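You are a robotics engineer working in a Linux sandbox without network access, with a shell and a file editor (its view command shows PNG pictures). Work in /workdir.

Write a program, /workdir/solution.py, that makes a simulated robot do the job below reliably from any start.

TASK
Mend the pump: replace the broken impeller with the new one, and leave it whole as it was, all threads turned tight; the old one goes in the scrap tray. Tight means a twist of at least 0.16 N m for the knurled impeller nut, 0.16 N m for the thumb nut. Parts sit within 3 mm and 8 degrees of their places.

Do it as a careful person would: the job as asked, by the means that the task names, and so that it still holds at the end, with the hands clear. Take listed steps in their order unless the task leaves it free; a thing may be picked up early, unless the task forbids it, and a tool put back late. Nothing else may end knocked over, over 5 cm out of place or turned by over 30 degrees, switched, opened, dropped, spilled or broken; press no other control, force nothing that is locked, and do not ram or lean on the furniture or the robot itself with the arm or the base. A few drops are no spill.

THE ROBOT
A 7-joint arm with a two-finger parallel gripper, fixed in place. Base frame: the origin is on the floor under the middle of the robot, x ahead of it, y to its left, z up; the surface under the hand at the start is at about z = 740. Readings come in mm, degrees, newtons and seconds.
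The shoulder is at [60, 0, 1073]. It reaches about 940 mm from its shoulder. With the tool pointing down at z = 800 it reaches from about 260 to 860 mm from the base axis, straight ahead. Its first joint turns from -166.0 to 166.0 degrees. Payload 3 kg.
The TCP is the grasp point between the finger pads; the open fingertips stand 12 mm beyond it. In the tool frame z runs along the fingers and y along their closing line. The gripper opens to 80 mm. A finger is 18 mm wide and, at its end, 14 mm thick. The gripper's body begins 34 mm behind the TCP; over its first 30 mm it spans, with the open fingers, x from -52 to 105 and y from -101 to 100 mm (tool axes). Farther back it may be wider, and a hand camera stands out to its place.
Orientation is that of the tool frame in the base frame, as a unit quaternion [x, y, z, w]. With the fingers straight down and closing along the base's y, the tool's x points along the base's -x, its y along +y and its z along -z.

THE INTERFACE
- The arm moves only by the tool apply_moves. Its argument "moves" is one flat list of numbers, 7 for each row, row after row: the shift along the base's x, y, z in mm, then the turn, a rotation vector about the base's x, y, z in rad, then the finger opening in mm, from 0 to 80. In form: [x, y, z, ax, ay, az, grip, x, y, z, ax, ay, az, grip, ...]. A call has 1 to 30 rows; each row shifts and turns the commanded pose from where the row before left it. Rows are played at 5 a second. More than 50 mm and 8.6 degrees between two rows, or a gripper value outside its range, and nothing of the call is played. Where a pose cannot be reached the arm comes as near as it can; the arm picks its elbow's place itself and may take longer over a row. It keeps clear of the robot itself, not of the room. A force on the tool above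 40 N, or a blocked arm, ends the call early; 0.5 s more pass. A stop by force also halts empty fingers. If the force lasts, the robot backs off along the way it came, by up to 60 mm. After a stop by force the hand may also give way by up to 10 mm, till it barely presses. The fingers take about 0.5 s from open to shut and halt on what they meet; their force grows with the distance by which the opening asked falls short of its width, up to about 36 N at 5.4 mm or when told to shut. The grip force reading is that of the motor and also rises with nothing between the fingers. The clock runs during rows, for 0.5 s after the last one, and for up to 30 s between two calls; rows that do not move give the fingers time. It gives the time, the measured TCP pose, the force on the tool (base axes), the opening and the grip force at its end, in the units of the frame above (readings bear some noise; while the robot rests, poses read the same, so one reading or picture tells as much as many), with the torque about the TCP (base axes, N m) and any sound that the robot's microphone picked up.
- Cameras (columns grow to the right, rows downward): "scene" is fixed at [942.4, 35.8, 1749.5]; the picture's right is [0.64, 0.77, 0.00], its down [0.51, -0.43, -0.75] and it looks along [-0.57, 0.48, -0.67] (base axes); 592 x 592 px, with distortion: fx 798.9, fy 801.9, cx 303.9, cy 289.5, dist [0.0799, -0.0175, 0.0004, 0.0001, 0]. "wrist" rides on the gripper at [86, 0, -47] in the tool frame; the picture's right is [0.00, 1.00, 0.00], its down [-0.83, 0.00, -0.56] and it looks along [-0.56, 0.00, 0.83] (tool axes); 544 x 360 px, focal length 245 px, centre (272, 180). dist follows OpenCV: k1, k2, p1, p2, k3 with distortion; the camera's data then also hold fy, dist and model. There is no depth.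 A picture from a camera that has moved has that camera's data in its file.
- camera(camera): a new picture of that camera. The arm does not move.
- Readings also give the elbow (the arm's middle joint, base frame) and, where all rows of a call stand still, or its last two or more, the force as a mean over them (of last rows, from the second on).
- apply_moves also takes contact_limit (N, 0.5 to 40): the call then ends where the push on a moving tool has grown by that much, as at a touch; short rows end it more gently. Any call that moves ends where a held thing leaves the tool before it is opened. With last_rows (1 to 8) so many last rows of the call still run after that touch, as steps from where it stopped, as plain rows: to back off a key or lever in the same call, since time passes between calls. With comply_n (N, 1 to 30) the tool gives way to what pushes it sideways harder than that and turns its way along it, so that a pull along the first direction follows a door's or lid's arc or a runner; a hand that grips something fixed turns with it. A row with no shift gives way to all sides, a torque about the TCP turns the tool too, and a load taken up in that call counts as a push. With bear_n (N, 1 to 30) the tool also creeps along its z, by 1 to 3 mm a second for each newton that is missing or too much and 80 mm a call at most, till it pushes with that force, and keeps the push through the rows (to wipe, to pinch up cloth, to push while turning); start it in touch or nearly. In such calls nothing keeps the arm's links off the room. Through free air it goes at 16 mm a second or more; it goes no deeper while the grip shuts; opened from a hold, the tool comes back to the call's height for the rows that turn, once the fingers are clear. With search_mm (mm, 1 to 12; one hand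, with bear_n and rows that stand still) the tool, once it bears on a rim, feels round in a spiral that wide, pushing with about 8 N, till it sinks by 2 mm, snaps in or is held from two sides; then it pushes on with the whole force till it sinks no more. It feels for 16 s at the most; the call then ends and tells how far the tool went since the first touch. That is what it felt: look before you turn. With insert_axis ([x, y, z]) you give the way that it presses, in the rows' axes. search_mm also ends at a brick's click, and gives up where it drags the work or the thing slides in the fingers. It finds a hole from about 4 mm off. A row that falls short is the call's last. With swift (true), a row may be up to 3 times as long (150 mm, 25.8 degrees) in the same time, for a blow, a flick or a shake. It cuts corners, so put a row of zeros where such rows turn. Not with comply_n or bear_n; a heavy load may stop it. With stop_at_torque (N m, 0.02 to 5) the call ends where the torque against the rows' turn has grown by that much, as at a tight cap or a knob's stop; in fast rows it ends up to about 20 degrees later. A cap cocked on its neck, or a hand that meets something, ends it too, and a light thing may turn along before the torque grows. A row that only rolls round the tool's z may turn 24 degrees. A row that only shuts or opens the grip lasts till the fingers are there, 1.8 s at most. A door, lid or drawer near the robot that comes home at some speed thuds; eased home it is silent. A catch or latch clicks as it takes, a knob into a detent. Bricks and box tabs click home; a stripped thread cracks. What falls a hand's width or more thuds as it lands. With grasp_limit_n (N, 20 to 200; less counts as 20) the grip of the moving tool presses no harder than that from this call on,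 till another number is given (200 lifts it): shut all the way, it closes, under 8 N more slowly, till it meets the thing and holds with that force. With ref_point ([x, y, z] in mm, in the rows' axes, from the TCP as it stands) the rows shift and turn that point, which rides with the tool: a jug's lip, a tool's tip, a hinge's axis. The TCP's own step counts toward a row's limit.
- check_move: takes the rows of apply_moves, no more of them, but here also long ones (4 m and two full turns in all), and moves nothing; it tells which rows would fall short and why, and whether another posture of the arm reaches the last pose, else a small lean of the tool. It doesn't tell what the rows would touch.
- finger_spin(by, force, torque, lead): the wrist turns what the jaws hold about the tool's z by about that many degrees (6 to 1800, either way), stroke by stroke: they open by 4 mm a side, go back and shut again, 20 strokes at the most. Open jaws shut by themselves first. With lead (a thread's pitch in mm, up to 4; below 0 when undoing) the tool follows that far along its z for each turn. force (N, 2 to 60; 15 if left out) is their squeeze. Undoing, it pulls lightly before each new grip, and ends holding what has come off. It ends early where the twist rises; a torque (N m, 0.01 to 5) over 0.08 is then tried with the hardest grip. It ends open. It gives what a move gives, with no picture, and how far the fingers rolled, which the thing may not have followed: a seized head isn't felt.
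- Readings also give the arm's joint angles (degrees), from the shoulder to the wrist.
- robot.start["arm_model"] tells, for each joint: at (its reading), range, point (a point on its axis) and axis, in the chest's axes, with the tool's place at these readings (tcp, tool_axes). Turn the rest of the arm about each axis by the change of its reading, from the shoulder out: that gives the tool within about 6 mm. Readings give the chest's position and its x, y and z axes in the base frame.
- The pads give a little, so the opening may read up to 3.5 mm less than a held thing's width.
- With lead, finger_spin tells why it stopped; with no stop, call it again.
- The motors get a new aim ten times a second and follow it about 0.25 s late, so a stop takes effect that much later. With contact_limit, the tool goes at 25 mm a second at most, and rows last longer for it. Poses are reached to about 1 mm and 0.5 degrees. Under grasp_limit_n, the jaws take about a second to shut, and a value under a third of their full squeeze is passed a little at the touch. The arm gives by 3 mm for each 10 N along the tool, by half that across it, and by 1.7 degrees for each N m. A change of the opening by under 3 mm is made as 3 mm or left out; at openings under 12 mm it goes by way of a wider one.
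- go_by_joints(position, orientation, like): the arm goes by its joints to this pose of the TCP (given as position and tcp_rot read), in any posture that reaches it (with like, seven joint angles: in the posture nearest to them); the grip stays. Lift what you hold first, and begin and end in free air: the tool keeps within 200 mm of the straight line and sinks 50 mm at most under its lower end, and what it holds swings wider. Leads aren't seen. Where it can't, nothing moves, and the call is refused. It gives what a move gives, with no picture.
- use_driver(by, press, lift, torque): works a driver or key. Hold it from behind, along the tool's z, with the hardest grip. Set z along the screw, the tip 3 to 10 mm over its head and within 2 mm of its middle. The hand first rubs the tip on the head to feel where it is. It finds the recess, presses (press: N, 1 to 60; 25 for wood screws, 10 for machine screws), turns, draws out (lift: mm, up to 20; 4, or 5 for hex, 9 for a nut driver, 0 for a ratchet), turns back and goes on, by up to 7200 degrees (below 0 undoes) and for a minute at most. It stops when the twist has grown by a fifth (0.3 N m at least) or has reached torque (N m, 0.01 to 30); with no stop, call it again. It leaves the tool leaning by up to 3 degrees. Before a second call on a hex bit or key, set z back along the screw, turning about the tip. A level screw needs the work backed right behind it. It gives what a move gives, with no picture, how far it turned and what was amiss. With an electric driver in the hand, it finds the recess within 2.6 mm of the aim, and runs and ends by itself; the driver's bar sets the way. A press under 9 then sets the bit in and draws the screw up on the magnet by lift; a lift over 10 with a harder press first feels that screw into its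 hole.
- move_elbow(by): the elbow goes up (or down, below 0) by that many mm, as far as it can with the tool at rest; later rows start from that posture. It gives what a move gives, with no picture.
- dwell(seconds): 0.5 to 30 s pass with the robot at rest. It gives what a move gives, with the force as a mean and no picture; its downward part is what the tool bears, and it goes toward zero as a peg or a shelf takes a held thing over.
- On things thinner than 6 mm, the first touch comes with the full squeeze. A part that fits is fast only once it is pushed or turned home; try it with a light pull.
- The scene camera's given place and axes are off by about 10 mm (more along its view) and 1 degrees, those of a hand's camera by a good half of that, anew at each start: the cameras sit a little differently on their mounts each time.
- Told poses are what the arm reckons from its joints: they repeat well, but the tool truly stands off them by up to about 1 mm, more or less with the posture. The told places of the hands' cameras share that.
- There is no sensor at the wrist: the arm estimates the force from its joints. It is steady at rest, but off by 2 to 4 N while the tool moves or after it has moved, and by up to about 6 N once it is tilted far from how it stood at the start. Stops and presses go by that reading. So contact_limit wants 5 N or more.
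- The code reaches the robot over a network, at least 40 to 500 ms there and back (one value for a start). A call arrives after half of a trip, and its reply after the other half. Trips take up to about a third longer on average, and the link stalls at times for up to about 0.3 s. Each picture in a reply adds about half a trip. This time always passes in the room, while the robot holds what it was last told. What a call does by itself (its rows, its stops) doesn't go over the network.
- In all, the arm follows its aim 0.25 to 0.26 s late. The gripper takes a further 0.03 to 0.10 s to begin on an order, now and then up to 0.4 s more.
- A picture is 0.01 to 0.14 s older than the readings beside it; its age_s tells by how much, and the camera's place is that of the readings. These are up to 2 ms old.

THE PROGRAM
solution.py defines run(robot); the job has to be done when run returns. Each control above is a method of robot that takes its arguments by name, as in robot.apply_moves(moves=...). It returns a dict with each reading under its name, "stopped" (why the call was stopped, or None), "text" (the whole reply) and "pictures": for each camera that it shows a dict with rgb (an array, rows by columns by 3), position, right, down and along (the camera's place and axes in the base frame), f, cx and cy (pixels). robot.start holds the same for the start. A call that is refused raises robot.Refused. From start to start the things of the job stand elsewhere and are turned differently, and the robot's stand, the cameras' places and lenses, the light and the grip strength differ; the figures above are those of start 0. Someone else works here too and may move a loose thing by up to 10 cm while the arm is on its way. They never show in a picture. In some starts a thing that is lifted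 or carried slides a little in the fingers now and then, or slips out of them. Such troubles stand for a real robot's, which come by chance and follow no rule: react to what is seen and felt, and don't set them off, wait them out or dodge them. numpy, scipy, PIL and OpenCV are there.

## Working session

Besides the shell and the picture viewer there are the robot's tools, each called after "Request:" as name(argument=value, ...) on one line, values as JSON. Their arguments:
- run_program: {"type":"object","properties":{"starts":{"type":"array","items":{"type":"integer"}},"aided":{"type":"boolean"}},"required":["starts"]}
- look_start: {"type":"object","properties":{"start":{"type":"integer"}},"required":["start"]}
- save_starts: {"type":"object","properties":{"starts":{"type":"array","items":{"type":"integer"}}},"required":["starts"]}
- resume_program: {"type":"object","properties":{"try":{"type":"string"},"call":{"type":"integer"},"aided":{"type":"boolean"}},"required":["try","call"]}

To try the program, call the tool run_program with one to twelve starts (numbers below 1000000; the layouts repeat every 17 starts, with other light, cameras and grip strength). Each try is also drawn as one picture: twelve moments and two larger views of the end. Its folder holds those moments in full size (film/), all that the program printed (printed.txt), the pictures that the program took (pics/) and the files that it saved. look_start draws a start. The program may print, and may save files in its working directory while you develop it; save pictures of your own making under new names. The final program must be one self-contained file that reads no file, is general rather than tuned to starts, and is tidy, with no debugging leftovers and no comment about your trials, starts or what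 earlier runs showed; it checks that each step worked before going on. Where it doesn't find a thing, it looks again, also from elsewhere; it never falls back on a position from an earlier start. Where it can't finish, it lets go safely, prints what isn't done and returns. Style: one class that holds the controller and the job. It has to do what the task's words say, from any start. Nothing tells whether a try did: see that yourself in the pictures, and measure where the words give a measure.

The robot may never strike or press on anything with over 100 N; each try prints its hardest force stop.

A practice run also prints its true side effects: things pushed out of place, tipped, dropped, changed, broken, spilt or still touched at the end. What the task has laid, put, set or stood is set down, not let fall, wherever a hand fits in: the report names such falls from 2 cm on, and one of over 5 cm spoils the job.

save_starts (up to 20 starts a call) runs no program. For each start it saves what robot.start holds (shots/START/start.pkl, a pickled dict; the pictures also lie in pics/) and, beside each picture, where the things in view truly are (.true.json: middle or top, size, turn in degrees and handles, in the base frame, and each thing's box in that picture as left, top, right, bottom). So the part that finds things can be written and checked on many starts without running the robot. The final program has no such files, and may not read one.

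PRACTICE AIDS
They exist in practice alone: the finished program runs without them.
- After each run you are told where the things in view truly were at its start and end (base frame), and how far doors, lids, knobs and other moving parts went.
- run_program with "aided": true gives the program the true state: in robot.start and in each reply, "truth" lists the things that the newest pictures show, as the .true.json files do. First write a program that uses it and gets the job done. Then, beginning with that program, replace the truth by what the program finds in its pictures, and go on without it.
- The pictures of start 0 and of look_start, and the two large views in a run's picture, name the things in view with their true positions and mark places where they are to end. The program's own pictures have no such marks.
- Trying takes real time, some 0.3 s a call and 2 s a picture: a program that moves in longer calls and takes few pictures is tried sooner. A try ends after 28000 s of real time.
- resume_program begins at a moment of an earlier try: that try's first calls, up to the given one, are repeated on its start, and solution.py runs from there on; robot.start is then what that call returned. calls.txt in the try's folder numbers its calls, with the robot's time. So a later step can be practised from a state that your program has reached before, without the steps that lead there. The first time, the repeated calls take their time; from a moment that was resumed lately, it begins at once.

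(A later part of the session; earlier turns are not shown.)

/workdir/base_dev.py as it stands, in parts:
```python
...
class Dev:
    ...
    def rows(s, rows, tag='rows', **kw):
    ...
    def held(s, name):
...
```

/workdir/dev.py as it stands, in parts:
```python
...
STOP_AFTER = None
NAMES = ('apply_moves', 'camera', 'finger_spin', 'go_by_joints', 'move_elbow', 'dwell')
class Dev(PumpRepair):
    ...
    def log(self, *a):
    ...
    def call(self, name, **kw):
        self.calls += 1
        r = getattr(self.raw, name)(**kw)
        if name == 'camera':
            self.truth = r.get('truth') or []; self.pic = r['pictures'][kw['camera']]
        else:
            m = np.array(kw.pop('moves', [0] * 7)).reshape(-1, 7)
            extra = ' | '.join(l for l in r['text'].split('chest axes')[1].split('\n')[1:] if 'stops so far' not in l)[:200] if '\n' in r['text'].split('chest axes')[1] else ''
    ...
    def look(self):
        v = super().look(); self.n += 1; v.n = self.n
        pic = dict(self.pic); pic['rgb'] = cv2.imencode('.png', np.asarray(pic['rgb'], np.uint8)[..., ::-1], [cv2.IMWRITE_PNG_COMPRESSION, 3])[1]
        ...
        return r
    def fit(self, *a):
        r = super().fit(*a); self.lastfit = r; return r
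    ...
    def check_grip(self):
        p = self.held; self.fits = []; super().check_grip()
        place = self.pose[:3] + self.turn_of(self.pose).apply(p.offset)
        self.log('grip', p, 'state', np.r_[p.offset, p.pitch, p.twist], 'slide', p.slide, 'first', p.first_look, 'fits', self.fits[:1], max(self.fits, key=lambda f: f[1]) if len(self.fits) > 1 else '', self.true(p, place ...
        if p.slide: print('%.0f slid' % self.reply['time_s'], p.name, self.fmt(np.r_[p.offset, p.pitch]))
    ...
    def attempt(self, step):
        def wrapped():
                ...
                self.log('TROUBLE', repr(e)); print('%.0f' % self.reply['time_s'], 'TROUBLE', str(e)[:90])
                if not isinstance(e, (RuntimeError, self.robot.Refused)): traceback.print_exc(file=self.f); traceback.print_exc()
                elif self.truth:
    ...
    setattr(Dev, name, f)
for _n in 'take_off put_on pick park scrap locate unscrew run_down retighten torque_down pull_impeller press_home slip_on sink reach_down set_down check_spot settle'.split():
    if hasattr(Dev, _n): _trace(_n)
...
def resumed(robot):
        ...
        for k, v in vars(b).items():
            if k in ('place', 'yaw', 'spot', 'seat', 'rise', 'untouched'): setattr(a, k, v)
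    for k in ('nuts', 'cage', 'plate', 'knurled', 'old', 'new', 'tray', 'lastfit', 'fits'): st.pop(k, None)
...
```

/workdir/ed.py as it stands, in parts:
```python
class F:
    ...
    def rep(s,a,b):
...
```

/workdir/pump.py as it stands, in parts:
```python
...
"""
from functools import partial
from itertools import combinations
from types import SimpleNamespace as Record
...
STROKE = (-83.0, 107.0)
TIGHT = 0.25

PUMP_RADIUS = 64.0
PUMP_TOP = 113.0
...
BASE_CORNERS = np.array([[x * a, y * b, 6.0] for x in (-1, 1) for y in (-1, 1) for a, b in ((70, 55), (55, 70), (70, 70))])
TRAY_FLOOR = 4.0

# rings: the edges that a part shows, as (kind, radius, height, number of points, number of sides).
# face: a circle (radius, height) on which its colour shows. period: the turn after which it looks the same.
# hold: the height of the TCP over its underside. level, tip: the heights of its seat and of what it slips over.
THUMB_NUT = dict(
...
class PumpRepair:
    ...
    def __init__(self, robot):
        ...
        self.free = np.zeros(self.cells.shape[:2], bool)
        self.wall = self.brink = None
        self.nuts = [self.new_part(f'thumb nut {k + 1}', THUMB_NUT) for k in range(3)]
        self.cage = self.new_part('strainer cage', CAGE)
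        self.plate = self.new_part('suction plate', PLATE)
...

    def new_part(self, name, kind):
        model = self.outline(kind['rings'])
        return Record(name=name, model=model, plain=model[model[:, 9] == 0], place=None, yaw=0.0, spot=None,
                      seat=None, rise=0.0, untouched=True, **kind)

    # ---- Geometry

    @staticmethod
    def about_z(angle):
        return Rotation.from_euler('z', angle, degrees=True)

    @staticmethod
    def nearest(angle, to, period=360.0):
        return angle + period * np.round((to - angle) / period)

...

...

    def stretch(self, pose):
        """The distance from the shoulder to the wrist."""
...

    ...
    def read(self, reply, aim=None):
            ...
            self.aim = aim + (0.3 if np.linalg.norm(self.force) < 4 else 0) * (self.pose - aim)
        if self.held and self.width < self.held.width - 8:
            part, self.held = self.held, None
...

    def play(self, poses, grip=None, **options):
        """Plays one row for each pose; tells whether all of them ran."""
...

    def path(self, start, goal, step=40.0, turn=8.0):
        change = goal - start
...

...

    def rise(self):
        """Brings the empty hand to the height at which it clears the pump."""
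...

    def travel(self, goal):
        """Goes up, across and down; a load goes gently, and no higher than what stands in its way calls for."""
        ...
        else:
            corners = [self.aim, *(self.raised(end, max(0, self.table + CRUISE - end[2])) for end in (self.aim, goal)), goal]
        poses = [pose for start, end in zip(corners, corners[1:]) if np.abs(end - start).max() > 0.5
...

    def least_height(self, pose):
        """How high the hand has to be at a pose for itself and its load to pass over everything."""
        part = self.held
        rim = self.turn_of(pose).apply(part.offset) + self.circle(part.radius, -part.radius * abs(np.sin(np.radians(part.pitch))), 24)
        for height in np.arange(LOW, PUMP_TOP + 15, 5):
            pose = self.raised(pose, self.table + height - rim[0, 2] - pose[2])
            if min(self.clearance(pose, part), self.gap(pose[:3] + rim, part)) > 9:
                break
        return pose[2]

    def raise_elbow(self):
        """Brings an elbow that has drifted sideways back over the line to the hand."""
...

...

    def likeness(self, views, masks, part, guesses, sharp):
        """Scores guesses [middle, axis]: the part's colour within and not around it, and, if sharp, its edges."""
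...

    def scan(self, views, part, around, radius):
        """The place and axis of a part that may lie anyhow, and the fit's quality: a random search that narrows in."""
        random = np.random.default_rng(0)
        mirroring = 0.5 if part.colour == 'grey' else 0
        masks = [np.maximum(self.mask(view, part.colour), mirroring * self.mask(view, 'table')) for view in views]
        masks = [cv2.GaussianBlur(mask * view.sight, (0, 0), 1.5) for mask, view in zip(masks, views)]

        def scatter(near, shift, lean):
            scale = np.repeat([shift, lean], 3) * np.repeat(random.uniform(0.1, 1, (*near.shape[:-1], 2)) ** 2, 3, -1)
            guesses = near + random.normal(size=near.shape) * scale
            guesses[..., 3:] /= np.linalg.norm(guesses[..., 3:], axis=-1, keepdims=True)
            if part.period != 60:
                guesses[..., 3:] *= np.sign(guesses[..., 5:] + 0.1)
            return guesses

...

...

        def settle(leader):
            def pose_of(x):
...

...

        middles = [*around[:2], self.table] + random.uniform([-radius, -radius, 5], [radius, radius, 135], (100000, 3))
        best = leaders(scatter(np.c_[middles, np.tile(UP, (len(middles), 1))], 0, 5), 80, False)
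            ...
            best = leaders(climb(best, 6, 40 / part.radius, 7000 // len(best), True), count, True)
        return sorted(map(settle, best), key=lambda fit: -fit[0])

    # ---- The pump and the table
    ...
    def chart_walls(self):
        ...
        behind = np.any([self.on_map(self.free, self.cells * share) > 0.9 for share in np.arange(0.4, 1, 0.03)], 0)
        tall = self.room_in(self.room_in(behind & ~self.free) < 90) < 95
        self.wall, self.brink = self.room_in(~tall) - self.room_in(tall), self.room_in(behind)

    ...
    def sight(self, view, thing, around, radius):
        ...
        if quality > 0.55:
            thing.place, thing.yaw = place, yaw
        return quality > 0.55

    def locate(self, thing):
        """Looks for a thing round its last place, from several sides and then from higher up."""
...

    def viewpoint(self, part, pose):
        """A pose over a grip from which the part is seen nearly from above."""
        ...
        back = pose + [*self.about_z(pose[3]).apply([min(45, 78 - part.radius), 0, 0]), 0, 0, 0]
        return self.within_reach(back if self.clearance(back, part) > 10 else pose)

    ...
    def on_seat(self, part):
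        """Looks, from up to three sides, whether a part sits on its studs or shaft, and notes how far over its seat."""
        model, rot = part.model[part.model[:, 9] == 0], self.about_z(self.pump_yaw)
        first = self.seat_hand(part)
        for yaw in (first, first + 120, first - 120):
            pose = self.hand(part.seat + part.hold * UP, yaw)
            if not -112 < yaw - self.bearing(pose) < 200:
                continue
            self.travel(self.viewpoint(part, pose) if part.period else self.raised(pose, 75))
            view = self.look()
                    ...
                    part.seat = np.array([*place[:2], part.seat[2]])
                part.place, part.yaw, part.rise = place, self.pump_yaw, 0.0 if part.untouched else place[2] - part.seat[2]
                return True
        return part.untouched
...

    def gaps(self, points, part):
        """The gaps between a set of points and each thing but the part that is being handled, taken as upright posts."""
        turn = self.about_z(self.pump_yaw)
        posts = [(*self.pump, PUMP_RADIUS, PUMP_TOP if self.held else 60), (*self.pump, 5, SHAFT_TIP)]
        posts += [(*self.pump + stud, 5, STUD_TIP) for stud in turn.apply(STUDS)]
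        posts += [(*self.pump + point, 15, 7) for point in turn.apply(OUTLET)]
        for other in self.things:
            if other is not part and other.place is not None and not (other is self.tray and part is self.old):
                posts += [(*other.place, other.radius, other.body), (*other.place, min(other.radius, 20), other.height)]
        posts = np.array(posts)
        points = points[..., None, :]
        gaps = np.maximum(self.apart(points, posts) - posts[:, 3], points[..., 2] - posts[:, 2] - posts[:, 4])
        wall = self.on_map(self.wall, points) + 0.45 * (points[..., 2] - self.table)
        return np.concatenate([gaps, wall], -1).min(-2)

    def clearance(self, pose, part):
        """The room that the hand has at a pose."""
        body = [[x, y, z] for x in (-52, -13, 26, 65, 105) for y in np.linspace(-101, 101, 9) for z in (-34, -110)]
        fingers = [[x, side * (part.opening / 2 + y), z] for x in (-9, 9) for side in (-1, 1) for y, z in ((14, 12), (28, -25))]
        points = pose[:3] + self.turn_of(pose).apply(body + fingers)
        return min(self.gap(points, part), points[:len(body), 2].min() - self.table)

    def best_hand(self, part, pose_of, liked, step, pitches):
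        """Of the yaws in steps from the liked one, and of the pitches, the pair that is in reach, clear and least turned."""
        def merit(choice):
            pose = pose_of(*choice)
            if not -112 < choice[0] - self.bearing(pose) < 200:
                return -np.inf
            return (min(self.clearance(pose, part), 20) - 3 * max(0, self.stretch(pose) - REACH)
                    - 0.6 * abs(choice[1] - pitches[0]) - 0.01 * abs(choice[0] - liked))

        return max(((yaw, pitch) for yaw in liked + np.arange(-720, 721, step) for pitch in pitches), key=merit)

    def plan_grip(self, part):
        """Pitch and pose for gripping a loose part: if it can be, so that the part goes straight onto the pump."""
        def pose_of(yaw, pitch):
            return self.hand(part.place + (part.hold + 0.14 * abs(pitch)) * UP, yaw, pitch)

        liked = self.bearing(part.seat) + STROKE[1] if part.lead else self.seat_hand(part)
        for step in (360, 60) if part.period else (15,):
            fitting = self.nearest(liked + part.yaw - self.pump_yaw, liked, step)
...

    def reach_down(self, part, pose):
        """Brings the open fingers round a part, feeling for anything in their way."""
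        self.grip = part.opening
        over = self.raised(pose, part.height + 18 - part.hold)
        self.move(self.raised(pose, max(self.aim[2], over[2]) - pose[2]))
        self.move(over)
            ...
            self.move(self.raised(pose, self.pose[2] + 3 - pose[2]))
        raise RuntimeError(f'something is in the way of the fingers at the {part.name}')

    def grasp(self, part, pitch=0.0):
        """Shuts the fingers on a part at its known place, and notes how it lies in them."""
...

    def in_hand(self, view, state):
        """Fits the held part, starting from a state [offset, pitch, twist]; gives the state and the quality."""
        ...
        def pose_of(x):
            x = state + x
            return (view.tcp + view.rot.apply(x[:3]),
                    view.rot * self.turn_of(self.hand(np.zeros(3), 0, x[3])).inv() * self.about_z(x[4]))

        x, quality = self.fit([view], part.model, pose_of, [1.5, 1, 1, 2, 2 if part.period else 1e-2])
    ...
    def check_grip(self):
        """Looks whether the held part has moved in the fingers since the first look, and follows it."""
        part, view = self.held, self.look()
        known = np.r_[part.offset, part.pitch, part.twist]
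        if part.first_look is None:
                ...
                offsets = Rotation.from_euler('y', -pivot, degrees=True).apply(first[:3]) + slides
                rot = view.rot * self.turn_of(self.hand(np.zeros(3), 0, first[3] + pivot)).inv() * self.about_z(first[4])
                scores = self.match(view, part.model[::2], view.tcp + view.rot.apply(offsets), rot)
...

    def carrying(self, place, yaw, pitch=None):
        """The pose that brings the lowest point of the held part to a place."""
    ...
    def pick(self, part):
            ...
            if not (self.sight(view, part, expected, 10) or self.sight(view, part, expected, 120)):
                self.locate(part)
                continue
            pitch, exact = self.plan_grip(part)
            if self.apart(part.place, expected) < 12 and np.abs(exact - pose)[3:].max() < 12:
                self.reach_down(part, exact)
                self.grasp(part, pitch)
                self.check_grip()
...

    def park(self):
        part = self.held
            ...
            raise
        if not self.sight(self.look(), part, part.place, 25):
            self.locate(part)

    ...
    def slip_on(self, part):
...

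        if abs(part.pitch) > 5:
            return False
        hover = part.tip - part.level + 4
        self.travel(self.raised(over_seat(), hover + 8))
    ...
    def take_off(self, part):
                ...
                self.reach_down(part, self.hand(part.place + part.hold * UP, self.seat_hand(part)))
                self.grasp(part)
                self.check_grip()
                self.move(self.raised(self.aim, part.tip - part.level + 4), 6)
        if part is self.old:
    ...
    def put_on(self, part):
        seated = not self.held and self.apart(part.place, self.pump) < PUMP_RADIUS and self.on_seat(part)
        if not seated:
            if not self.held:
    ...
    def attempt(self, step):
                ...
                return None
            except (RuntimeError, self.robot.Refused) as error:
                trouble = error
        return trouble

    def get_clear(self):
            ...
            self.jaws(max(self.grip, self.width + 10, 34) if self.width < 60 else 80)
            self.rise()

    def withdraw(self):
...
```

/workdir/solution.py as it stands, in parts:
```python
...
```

```bash
cd /workdir && cp pump.py pump_v2b.py && cat > e1.py <<'EOF'
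from ed import F
f=F()
f.rep("TIGHT = 0.25\n", "TIGHT = 0.25\nPITCHES = np.arange(-45.0, 76.0, 5.0)\n")
f.rep("TRAY_FLOOR = 4.0\n", """TRAY_FLOOR = 4.0
HAND_SECTION = [(-60, -200), (-52, -120), (-52, -80), (-52, -60), *((x, -34 if abs(x) < 16 else -43) for x in range(-52, 87, 12)),
                (86, -43), (105, -64), (105, -100), (60, -200)]
HAND = np.array([[x, y, z] for x, z in HAND_SECTION for y in np.linspace(-101, 101, 17)])
""")
f.rep("""        self.wall = self.brink = None
""","""        self.wall = self.brink = None
        self.blocked = []
""")
f.cut("    def new_part(", "    # ---- Geometry", '''    def new_part(self, name, kind):
        model = self.outline(kind['rings'])
        hull = np.vstack([self.circle(kind['radius'], 0, 24), self.circle(kind['radius'], kind['body'], 24),
                          self.circle(11, kind['height'])])
        return Record(name=name, model=model, plain=model[model[:, 9] == 0], hull=hull, place=None, axis=UP, yaw=0.0,
                      spot=None, seat=None, rise=0.0, untouched=True, seen=False, **kind)

''')
f.rep('''    def stretch(self, pose):''','''    def lying(self, pitch, roll=0.0):
        """The turn, in the tool's axes, of a part that is upright when the hand leans so."""
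        return self.turn_of(self.hand(np.zeros(3), 0, pitch, roll)).inv()

    @staticmethod
    def along(axes):
        """The least turns that bring an upright part's axis onto these."""
        x, y, z = np.moveaxis(axes, -1, 0)
        return Rotation.from_quat(np.stack([-y, x, 0 * x, z + np.linalg.norm(axes, axis=-1) + 1e-9], -1))

    def wrist_allows(self, pose):
        return -112 < pose[3] - self.bearing(pose) < 200

    def stretch(self, pose):''')
f.cut('''    @staticmethod
    def along(axes):
        """The least turns that bring an upright part's axis onto these."""
        x, y, z = np.moveaxis(axes, -1, 0)
        return Rotation.from_quat(np.stack([-y, x, 0 * x, z + np.linalg.norm(axes, axis=-1) + 1e-9], -1))

    def likeness''', "(self, views, masks, part, guesses, sharp)", "    def likeness")
f.rep("self.width < self.held.width - 8:", "self.width < self.held.gripped - 8:")
f.cut("    def play(self", "    def path(", '''    def rows(self, poses):
        steps = [[*(pose - last)[:3], *(self.turn_of(pose) * self.turn_of(last).inv()).as_rotvec(), self.grip]
                 for last, pose in zip([self.aim, *poses], poses)]
        return np.ravel(steps).tolist()

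    def play(self, poses, grip=None, **options):
        """Plays one row for each pose; tells whether all of them ran."""
        self.grip = self.grip if grip is None else grip
        reply = self.robot.apply_moves(moves=self.rows(poses), **options)
        self.read(reply, None if 'bear_n' in options else poses[-1])
        return not reply['stopped'] and not self.short

    def can_reach(self, pose):
        return 'would fall short' not in self.robot.check_move(moves=self.rows(self.path(self.aim, pose, 100, 30)))

''')
f.cut("    def rise(self)", "    def travel(", '''    def cruising(self, pose):
        """The pose, raised if need be to the height at which the empty hand clears the pump."""
        return self.raised(pose, max(0, self.table + CRUISE + 0.6 * np.linalg.norm(pose[4:]) - pose[2]))

''')
f.rep("corners = [self.aim, *(self.raised(end, max(0, self.table + CRUISE - end[2])) for end in (self.aim, goal)), goal]",
      "corners = [self.aim, self.cruising(self.aim), self.cruising(goal), goal]")
f.cut("    def least_height(", "    def raise_elbow", '''    def least_height(self, pose):
        """How high the hand has to be at a pose for itself and its load to pass over everything."""
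        part, load = self.held, self.load(pose)
        for height in np.arange(LOW, PUMP_TOP + 50, 5):
            pose = self.raised(pose, self.table + height - load[:, 2].min() - pose[2])
            if min(self.clearance(pose, part).min(), self.gaps(pose[:3] + load, part).min()) > 9:
                break
        return pose[2]

''')
# finder
f.rep('''"""The place and axis of a part that may lie anyhow, and the fit's quality: a random search that narrows in."""''',
      '''"""Looks in several pictures for a part that may lie anyhow, by a random search that narrows in; notes its pose."""''')
f.rep('''            guesses[..., 3:] /= np.linalg.norm(guesses[..., 3:], axis=-1, keepdims=True)
            if part.period != 60:
                guesses[..., 3:] *= np.sign(guesses[..., 5:] + 0.1)
''','''            guesses[..., 3:] /= np.linalg.norm(guesses[..., 3:], axis=-1, keepdims=True)
            guesses[..., 3:] *= np.where(guesses[..., 5:] > -0.1, 1, -1)
''')
f.cut("        def settle(leader):", "        middles = [*around", '''        def polish(guess):
            for _ in range(2):
                guess, quality = self.fit_freely(views, part, guess)
            colour = self.likeness(views, masks, part, guess[None], False)[0]
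            return quality + 0.3 * colour if quality > 0.6 and colour > 0.15 else 0, guess

''')
f.rep('''        return sorted(map(settle, best), key=lambda fit: -fit[0])
''','''        score, guess = max(map(polish, best), key=lambda fit: fit[0])
        if score:
            part.place, part.axis, part.seen = guess[:3] - guess[3:] * part.height / 2, guess[3:], True
            if part in (self.old, self.new) and not self.hub_shows(views, part):
                part.place, part.axis = part.place + 3 * part.axis, -part.axis
        return score > 0

    def fit_freely(self, views, part, guess):
        def pose_of(x):
            rot = self.along(guess[3:]) * Rotation.from_rotvec(np.radians([x[3], x[4], 0]))
            return guess[:3] + x[:3] - rot.apply(UP) * part.height / 2, rot

        x, quality = self.fit(views, part.plain, pose_of, [4, 4, 4, 10, 10])
        return np.r_[guess[:3] + x[:3], pose_of(x)[1].apply(UP)], quality

    def hub_shows(self, views, part):
        hub = part.plain[part.plain[:, 2] > part.body]
        return self.fit(views, hub, lambda x: (part.place + x, self.along(part.axis)), [0.5, 0.5, 0.5])[1] > 0.45
''')
f.rep("            if part in (self.old, self.new) and","            if part.period == IMPELLER['period'] and")
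f.rep('''        tall = self.room_in(self.room_in(behind & ~self.free) < 90) < 95
''','''        cores = (self.room_in(behind & ~self.free) >= 90) & (self.apart(self.cells, self.pump) > 200)
        tall = self.room_in(~cores) < 95
''')
f.rep("            thing.place, thing.yaw = place, yaw\n", "            thing.place, thing.axis, thing.yaw, thing.seen = place, UP, yaw, True\n")
f.cut("    def locate(self", "    def viewpoint(", '''    def station(self, place):
        """The nearest place over the table round which the hand can turn freely."""
        reach = self.apart(self.cells, self.shoulder)
        fit = (self.wall > 120) & (self.brink > 30) & (reach > 380) & (reach < 720) & (self.bearing(self.cells) < 112)
        cells = np.vstack([self.cells[fit], self.pump[:2]])
        return np.array([*cells[self.apart(cells, place).argmin()], self.table])

    def look_round(self, thing, place, radius, height):
        views = (self.overview(self.station(place), side, height) for side in (-90, 0, 90, 180))
        if thing is self.tray:
            return any(self.sight(view, thing, place, 2 * radius) for view in views)
        return self.scan(list(views), thing, place, radius)

    def locate(self, thing):
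        """Looks for a thing from four sides: at its last place, at the pump and all round it, and then from higher up."""
        ring = sorted(self.pump + self.circle(260, 0, 6), key=partial(self.apart, thing.place))
        places = [thing.place, self.pump, *ring]
        for height in (200, 260):
            for k, place in enumerate(places):
                if all(self.apart(place, other) > 60 for other in places[:k]) and self.look_round(thing, place, 200, height):
                    near = self.apart(self.station(thing.place), self.station(place)) < 70
                    if near or self.look_round(thing, thing.place, 110, 200):
                        return
        raise LookupError(f'the {thing.name} is nowhere to be seen')

''')
f.rep("back if self.clearance(back, part) > 10 else pose", "back if self.clearance(back, part).min() > 10 else pose")
f.rep('''        model, rot = part.model[part.model[:, 9] == 0], self.about_z(self.pump_yaw)
        first = self.seat_hand(part)
''','''        if self.apart(part.place, self.pump) > PUMP_RADIUS + 20:
            return False
        model, rot = part.plain, self.about_z(self.pump_yaw)
        first = self.seat_hand(part)
''')
f.rep("            if not -112 < yaw - self.bearing(pose) < 200:\n                continue\n", "            if not self.wrist_allows(pose):\n                continue\n")
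f.rep('''                part.place, part.yaw, part.rise = place, self.pump_yaw, 0.0 if part.untouched else place[2] - part.seat[2]
''','''                part.place, part.axis, part.yaw = place, UP, self.pump_yaw
                part.rise = 0.0 if part.untouched else place[2] - part.seat[2]
''')
f.cut("    def gaps(self", "    def reach_down(", '''    def gaps(self, points, part):
        """The gaps between a set of points and the walls, the tray's rim and the other things, taken as upright posts."""
        turn = self.about_z(self.pump_yaw)
        posts = [(*self.pump, PUMP_RADIUS, PUMP_TOP if self.held else 60), (*self.pump, 5, SHAFT_TIP)]
        posts += [(*self.pump + stud, 5, STUD_TIP) for stud in turn.apply(STUDS)]
        posts += [(*self.pump + point, 15, 7) for point in turn.apply(OUTLET)]
        for other in self.things[:-1]:
            if other is not part and other.place is not None:
                posts.append((*other.place, other.radius, other.body))
                if other.height > other.body:
                    posts.append((*other.place, other.width / 2, other.height))
        posts, points = np.array(posts), points[..., None, :]
        gaps = [np.maximum(self.apart(points, posts) - posts[:, 3], points[..., 2] - posts[:, 2] - posts[:, 4]),
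                self.on_map(self.wall, points) + 0.45 * (points[..., 2] - self.table)]
        if self.tray.place is not None:
            local = (points - self.tray.place) @ self.about_z(self.tray.yaw).as_matrix()
            gaps.append(np.maximum(np.abs(np.abs(local[..., :2]).max(-1) - 60) - 3, local[..., 2] - self.tray.height))
        return np.concatenate(gaps, -1).min(-2)

    def clearance(self, pose, part):
        """The hand's gaps at a pose; the one to the table, which is well known, counts fourfold."""
        half = max(self.grip, self.width, part.opening) / 2 if self.held else self.grip / 2
        fingers = [[x, side * (half + y), z] for x in (-9, 0, 9) for side in (-1, 1)
                   for y, z in ((0, 12), (7, 12), (14, 12), (21, -6), (28, -25))]
        points = pose[:3] + self.turn_of(pose).apply(np.vstack([HAND, fingers]))
        return np.r_[self.gaps(points, part), 4 * (points[:len(HAND), 2].min() - self.table - 2)]

    def best_hand(self, part, choices):
        """The cheapest of choices (price, pose, ...), counting in the lack of room and reach, and earlier failures."""
        def cost(choice):
            price, pose = choice[:2]
            gaps = self.clearance(pose, part)
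            return (price + (0.3 * np.maximum(20 - gaps, 0) + 4 * np.maximum(4 - gaps, 0)).sum()
                    + 3 * max(0, self.stretch(pose) - REACH) + 30 * sum(np.abs(pose - other).max() < 14 for other in self.blocked))

        ranked = sorted((choice for choice in choices if self.wrist_allows(choice[1])), key=cost)
        return next((choice for choice in ranked[:60] if np.linalg.norm(choice[1][4:]) < 8 or self.can_reach(choice[1])), ranked[0])

    def level_grip(self, part):
        """The pose for a grip from which a part that stands on the table goes straight onto the pump, or None."""
        if part.axis[2] < 0.98 or abs(part.place[2] - self.table) > 3:
            return None
        liked = self.bearing(part.seat) + STROKE[1] if part.lead else self.seat_hand(part)
        for step in (360, 60) if part.period else (15,):
            fitting = self.nearest(liked + part.yaw - self.pump_yaw, liked, step)
            choices = [(0.01 * abs(turn), self.hand(part.place + part.hold * UP, fitting + turn)) for turn in range(-720, 721, step)]
            if any(self.wrist_allows(pose) for _, pose in choices):
                pose = self.best_hand(part, choices)[1]
                if self.clearance(pose, part).min() > 6 and self.stretch(pose) < REACH:
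                    return pose
        return None

    def rough_grips(self, part):
        """The grips on a part that lies anyhow: price, pose, and the hand's pitch and roll that would stand it up."""
        lowest = (part.place + self.along(part.axis).apply(part.hull))[:, 2].min()
        for yaw in np.degrees(np.arctan2(part.axis[1], part.axis[0])) + np.arange(-540, 541, 15):
            x, y, z = self.about_z(-yaw).apply(part.axis)
            tilt, skew = np.degrees([np.arctan2(x, z), abs(np.arcsin(np.clip(y, -1, 1)))])
            by_faces = bool(part.lead) and skew > 60
            for pitch in PITCHES:
                upright = 0 if by_faces else self.nearest(pitch - tilt, 10, 180 if part.lead else 360)
                if part.lead or part.axis[2] < 0:
                    place = part.place + part.axis * (part.height / 2 if part.lead else 1.5)
                    place[2] = max(place[2], lowest + 14.3 + 0.05 * abs(pitch))
                    price = 0 if part is self.old else 0.3 * max(0, -32 - upright, upright - 52)
                else:
                    place = part.place + part.axis * (part.hold + 0.14 * abs(upright))
                    price = 0.3 * abs(upright) + 5 * max(0, abs(upright) - 30)
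                price += 0.15 * abs(pitch) + (120 - skew if by_faces else 1.5 * skew)
                yield price, self.hand(place, yaw, pitch), upright, 90 * by_faces

''')
f.rep('''        self.grip = part.opening
        over = self.raised(pose, part.height + 18 - part.hold)
''','''        self.grip, part.seen = part.opening, False
        over = self.raised(pose, part.height + 18 - part.hold)
''')
f.rep('''        raise RuntimeError(f'something is in the way of the fingers at the {part.name}')

''','''        self.blocked.append(pose)
        raise RuntimeError(f'something is in the way of the fingers at the {part.name}')

''')
f.cut("    def grasp(self", "    def in_hand(", '''    def grasp(self, part):
        """Shuts the fingers on a part that stands at its known place."""
        self.jaws(0)
        if abs(self.width - part.width) > 4:
            self.jaws(part.opening + 10)
            raise RuntimeError(f'the fingers missed the {part.name}')
        self.hold(part)
        self.check_grip()

    def hold(self, part, pitch=0.0, roll=0.0, rough=False):
        """Notes how a part lies in the fingers."""
        middle = self.turn_of(self.pose).inv().apply(part.place + part.axis * part.height / 2 - self.pose[:3])
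        part.offset = middle * [1, 0, 1] - self.lying(pitch, roll).apply(UP) * part.height / 2
        part.pitch, part.roll, part.twist, part.slide = pitch, roll, part.yaw - self.pose[3], 0.0
        part.gripped, part.rough, part.first_look = self.width, rough, None
        part.untouched = part.seen = False
        self.held = part

''')
f.rep('''            return (view.tcp + view.rot.apply(x[:3]),
                    view.rot * self.turn_of(self.hand(np.zeros(3), 0, x[3])).inv() * self.about_z(x[4]))
''','''            return view.tcp + view.rot.apply(x[:3]), view.rot * self.lying(x[3]) * self.about_z(x[4])
''')
f.rep("view.rot * self.turn_of(self.hand(np.zeros(3), 0, first[3] + pivot)).inv() * self.about_z(first[4])","view.rot * self.lying(first[3] + pivot) * self.about_z(first[4])")
f.rep('''        part, view = self.held, self.look()
        known =''','''        part = self.held
        if part.rough:
            return
        view = self.look()
        known =''')
f.cut("    def carrying(self", "    def park(", '''    def load(self, pose):
        """The outline of the held part and of the fingertips, from the TCP."""
        part = self.held
        outline = part.offset + self.lying(part.pitch, part.roll).apply(part.hull)
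        return self.turn_of(pose).apply(np.vstack([outline, [[-9, 0, 12], [9, 0, 12]] * part.rough or np.zeros((0, 3))]))

    def carrying(self, place, yaw, pitch=None):
        """The pose that brings the held part over a place, with its lowest point on it."""
        pose = self.hand(place, yaw, self.held.pitch if pitch is None else pitch)
        pose[:3] -= [*self.turn_of(pose).apply(self.held.offset)[:2], self.load(pose)[:, 2].min()]
        return pose

    def pick_level(self, part):
        """Takes up a part that stands free on the table, after a fresh look at it; tells whether it could."""
        self.grip = part.opening
        pose = self.level_grip(part)
        for _ in range(5):
            if pose is None:
                break
            expected, planned = part.place, pose
            self.travel(self.viewpoint(part, pose))
            view = self.look()
            if not (self.sight(view, part, expected, 10) or self.sight(view, part, expected, 120)):
                break
            pose = self.level_grip(part)
            if pose is not None and np.abs(pose - planned).max() < 12:
                self.reach_down(part, pose)
                self.grasp(part)
                return True
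        return False

    def pick_roughly(self, part):
        """Takes up a part that lies tilted, far off or in a tight place, so that it can be set down better."""
        self.grip, part.seen = 80 if part.axis[2] < 0 and not part.lead else part.opening + 4, False
        _, pose, pitch, roll = self.best_hand(part, self.rough_grips(part))
        start = self.raised(pose, 12) - [*self.turn_of(pose).apply(30 * UP), 0, 0, 0]
        self.blocked.append(pose)
        self.travel(self.raised(start, 25))
        self.settle(start)
        for _ in range(3):
            before = self.pose
            if self.glide(pose, 3, contact_limit=8) or np.linalg.norm((self.pose - before)[:3]) < 2:
                break
        if np.linalg.norm((self.pose - pose)[:3]) < 9:
            opening = self.grip
            self.jaws(0)
            if self.width > 10:
                self.blocked.pop()
                self.hold(part, pitch, roll, rough=True)
                return
            self.jaws(opening)
        self.move(start, 10)
        raise RuntimeError(f'the fingers did not get hold of the {part.name}')

    def pick(self, part):
        if not (part.seen and self.pick_level(part)):
            self.locate(part)
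            if not self.pick_level(part):
                self.pick_roughly(part)

    def landing(self, place):
        """The pose in which the held part is best set down on a place: as upright as the hand allows."""
        part = self.held
        pitches = [pitch for pitch in part.pitch + np.arange(-200, 201, 4) if PITCHES[0] <= pitch <= PITCHES[-1]]
        slack = 0.02 if part is self.old and part.axis[2] < 0 else 1
        return self.best_hand(part, [(slack * abs(pitch - part.pitch) + 0.1 * abs(pitch) + 0.01 * abs(turn), self.carrying(place, self.aim[3] + turn, pitch))
                                     for turn in range(-300, 301, 20) for pitch in pitches])[1]

    def set_down(self, place):
        """Lowers the held part till it is felt to stand, lets go, and brings the camera over it."""
        part = self.held
        pose = self.landing(place)
        self.travel(self.raised(pose, LOW))
        state = np.r_[part.offset, part.pitch]
        self.check_grip()
        if np.any(state != np.r_[part.offset, part.pitch]):
            pose = self.landing(place)
            self.travel(self.raised(pose, LOW))
        doubt = 20 if part.rough else 9
        for _ in range(4):
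            before = self.pose[2]
            if self.lower(pose[2] - doubt, 6, 2.5) or self.pose[2] < pose[2] + 3 or self.pose[2] > before - 1:
                break
        if self.pose[2] > pose[2] + doubt:
            self.move(self.raised(pose, LOW))
            raise RuntimeError(f'something lies where the {part.name} was to go')
        part.place, part.axis, part.yaw = place, UP, self.pose[3] + part.twist
        self.jaws(min(80, max(part.opening, self.width + 12)))
        self.move(self.raised(self.aim, 75), 25)
        self.move(self.viewpoint(part, self.hand(place + part.hold * UP, pose[3])))

''')
f.rep("        if not self.sight(self.look(), part, part.place, 25):\n", "        if part.rough or not self.sight(self.look(), part, part.place, 25):\n")
f.rep("        if abs(part.pitch) > 5:\n            return False\n        hover", "        if part.rough or abs(part.pitch) > 5:\n            return False\n        hover")
f.rep('''                self.locate(part)
                if part is not self.old:
                    return
                self.pick(part)
''','''                self.locate(part)
                aside = self.apart(part.place, self.pump) > PUMP_RADIUS + part.radius + 10 and part.place[2] < self.table + 3
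                if aside and part is not self.old:
                    return
                self.pick(part)
''')
f.rep('''                self.grasp(part)
                self.check_grip()
''','''                self.grasp(part)
''')
f.rep('''        seated = not self.held and self.apart(part.place, self.pump) < PUMP_RADIUS and self.on_seat(part)
''','''        seated = not self.held and self.on_seat(part) and part.rise < (9 if part.lead else 23.5 if part is self.new else 2.5)
''')
f.rep('''            except (RuntimeError, self.robot.Refused) as error:
                trouble = error
''','''            except LookupError as error:
                return error
            except (RuntimeError, self.robot.Refused) as error:
                trouble = error
''')
f.rep("            self.rise()\n","            self.move(self.cruising(self.aim), 25)\n")
EOF
python3 e1.py && python3 -m pyflakes pump.py; grep -n "self.gap(\|plan_grip\|self.rise\|-112" pump.py
```

```text
154:        return -112 < pose[3] - self.bearing(pose) < 200
python3.13: No module named pyflakes
```

```bash
cd /workdir && cat > e2.py <<'EOF'
from ed import F
f=F()
f.rep("np.vstack([outline, [[-9, 0, 12], [9, 0, 12]] * part.rough or np.zeros((0, 3))]))","np.vstack([outline, [-9, 0, 12], [9, 0, 12]]))")
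f.rep('''        slack = 0.02 if part is self.old and part.axis[2] < 0 else 1
        return self.best_hand(part, [(slack * abs(pitch - part.pitch) + 0.1 * abs(pitch) + 0.01 * abs(turn), self.carrying(place, self.aim[3] + turn, pitch))
                                     for turn in range(-300, 301, 20) for pitch in pitches])[1]
''','''        weight = 0 if part is self.old and part.axis[2] < 0 else 1
        choices = [(weight * abs(pitch - part.pitch) + 0.1 * abs(pitch) + 0.01 * abs(turn), self.carrying(place, self.aim[3] + turn, pitch))
                   for turn in range(-300, 301, 20) for pitch in pitches]
        return self.best_hand(part, choices)[1]
''')
f.cut("        ranked = sorted((choice for", "    def level_grip", '''        ranked = []
        for choice in sorted((choice for choice in choices if self.wrist_allows(choice[1])), key=lambda choice: choice[0]):
            if ranked and choice[0] > ranked[0][0] + 25:
                break
            insort(ranked, (cost(choice), choice), key=lambda entry: entry[0])
        feasible = (choice for _, choice in ranked[:60] if np.linalg.norm(choice[1][4:]) < 8 or self.can_reach(choice[1]))
        return next(feasible, ranked[0][1])

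''')
f.rep("from functools import partial\n","from bisect import insort\nfrom functools import partial\n")
d=F('dev.py')
d.rep("'move_elbow', 'dwell')","'move_elbow', 'dwell', 'check_move')")
d.rep("""        self.calls += 1
        r = getattr(self.raw, name)(**kw)
        if name == 'camera':""","""        self.calls += 1
        r = getattr(self.raw, name)(**kw)
        if name == 'check_move':
            self.log('#%d check' % self.calls, [k for k in r if k not in ('text', 'pictures', 'stopped', 'truth')], r['text'][:150].replace('\\n', ' | '))
        elif name == 'camera':""")
d.rep("('place', 'yaw', 'spot', 'seat', 'rise', 'untouched'): setattr(a, k, v)","('place', 'yaw', 'spot', 'seat', 'rise', 'untouched', 'axis', 'seen'): setattr(a, k, v)")
d.rep("'take_off put_on pick park","'take_off put_on pick pick_level pick_roughly look_round park")
d.rep("    def fit(self, *a):","""    def scan(self, views, part, around, radius):
        t = time.time(); r = super().scan(views, part, around, radius)
        self.truth = sum((v.truth for v in views), [])
        key = {'impeller nut': 'knurled'}.get(part.name, part.name.rstrip(' 123'))
        mid = part.place + part.axis * part.height / 2
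        ts = sorted((t for t in self.truth if key in t['name'] and 'centre' in t), key=lambda t: np.linalg.norm(t['centre'] - mid))
        msg = 'SCAN %s L%d %s r%.0f z%.0f tilt%.0f | true %s' % (part.name, self.n - 3, r, self.apart(mid, self.pump), mid[2] - self.table, np.degrees(np.arccos(part.axis[2])),
              ts and 'err %s tilt %s' % (np.round(mid - ts[0]['centre'], 1).tolist(), ts[0].get('tilt')))
        self.log(msg, part.place, part.axis, 't', time.time() - t); print('%.0f' % self.reply['time_s'], msg)
        return r
    def best_hand(self, part, choices):
        t = time.time(); r = super().best_hand(part, choices)
        self.log('best', part, r, 'gaps', np.sort(self.clearance(r[1], part))[:4], 'stretch', self.stretch(r[1]), 't', time.time() - t); return r
    def fit(self, *a):""")
d.rep("v = super().look(); self.n += 1; v.n = self.n","v = super().look(); self.n += 1; v.n = self.n; v.truth = self.truth")
d.rep("        p = self.held; self.fits = []; super().check_grip()\n","        p = self.held; self.fits = []; super().check_grip()\n        if p.rough: return\n")
d.rep("if not isinstance(e, (RuntimeError, self.robot.Refused)):","if type(e) is not LookupError and not isinstance(e, (RuntimeError, self.robot.Refused)):")
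EOF
python3 e2.py
cat > drop.py <<'EOF'
def drop_follow(self, poses, **options):
    part = self.held
    want = getattr(self, 'drops', {}).get(part.name) if part else None
    if want and not options and len(poses) > 4 and not part.rough:
        rs = np.array([self.apart(p, self.pump) for p in poses])
        cross = np.flatnonzero(np.diff(np.sign(rs - want[0])))
        if len(cross):
            want = want.pop(0); k = cross[0] + 1
            if k > 24: PumpRepair.follow(self, poses[:k - 24]); poses = poses[k - 24:]; k = 24
            rows = np.reshape(self.rows(poses[:k + 2]), (-1, 7)); rows[k + 1:, 6] = part.width + 14
            reply = self.robot.apply_moves(moves=rows.ravel().tolist()); self.grip = part.width + 14
            reply = self.robot.dwell(seconds=1.5)
            print('DROP', part.name, 'at r%.0f' % rs[k])
            try: self.read(dict(reply, gripper_width=0.0))
            finally: self.width = reply['gripper_width']
    return PumpRepair.follow(self, poses, **options)
Dev.follow = drop_follow
def main(d):
    rng = np.random.default_rng(int(abs(d.pose[0] * 100 + d.pose[1] * 10)))
    d.drops = {name: [rng.uniform(*r) for _ in range(n)] for name, (r, n) in PLAN.items()}
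    d.work()
EOF
./mk.sh "$(cat drop.py)
PLAN={'thumb nut 1':((85,135),1),'thumb nut 2':((85,135),1),'thumb nut 3':((100,135),1),'suction plate':((20,140),1),'impeller nut':((15,70),1),'broken impeller':((30,120),1),'new impeller':((30,100),1)}"
```

```text
(no output)
```

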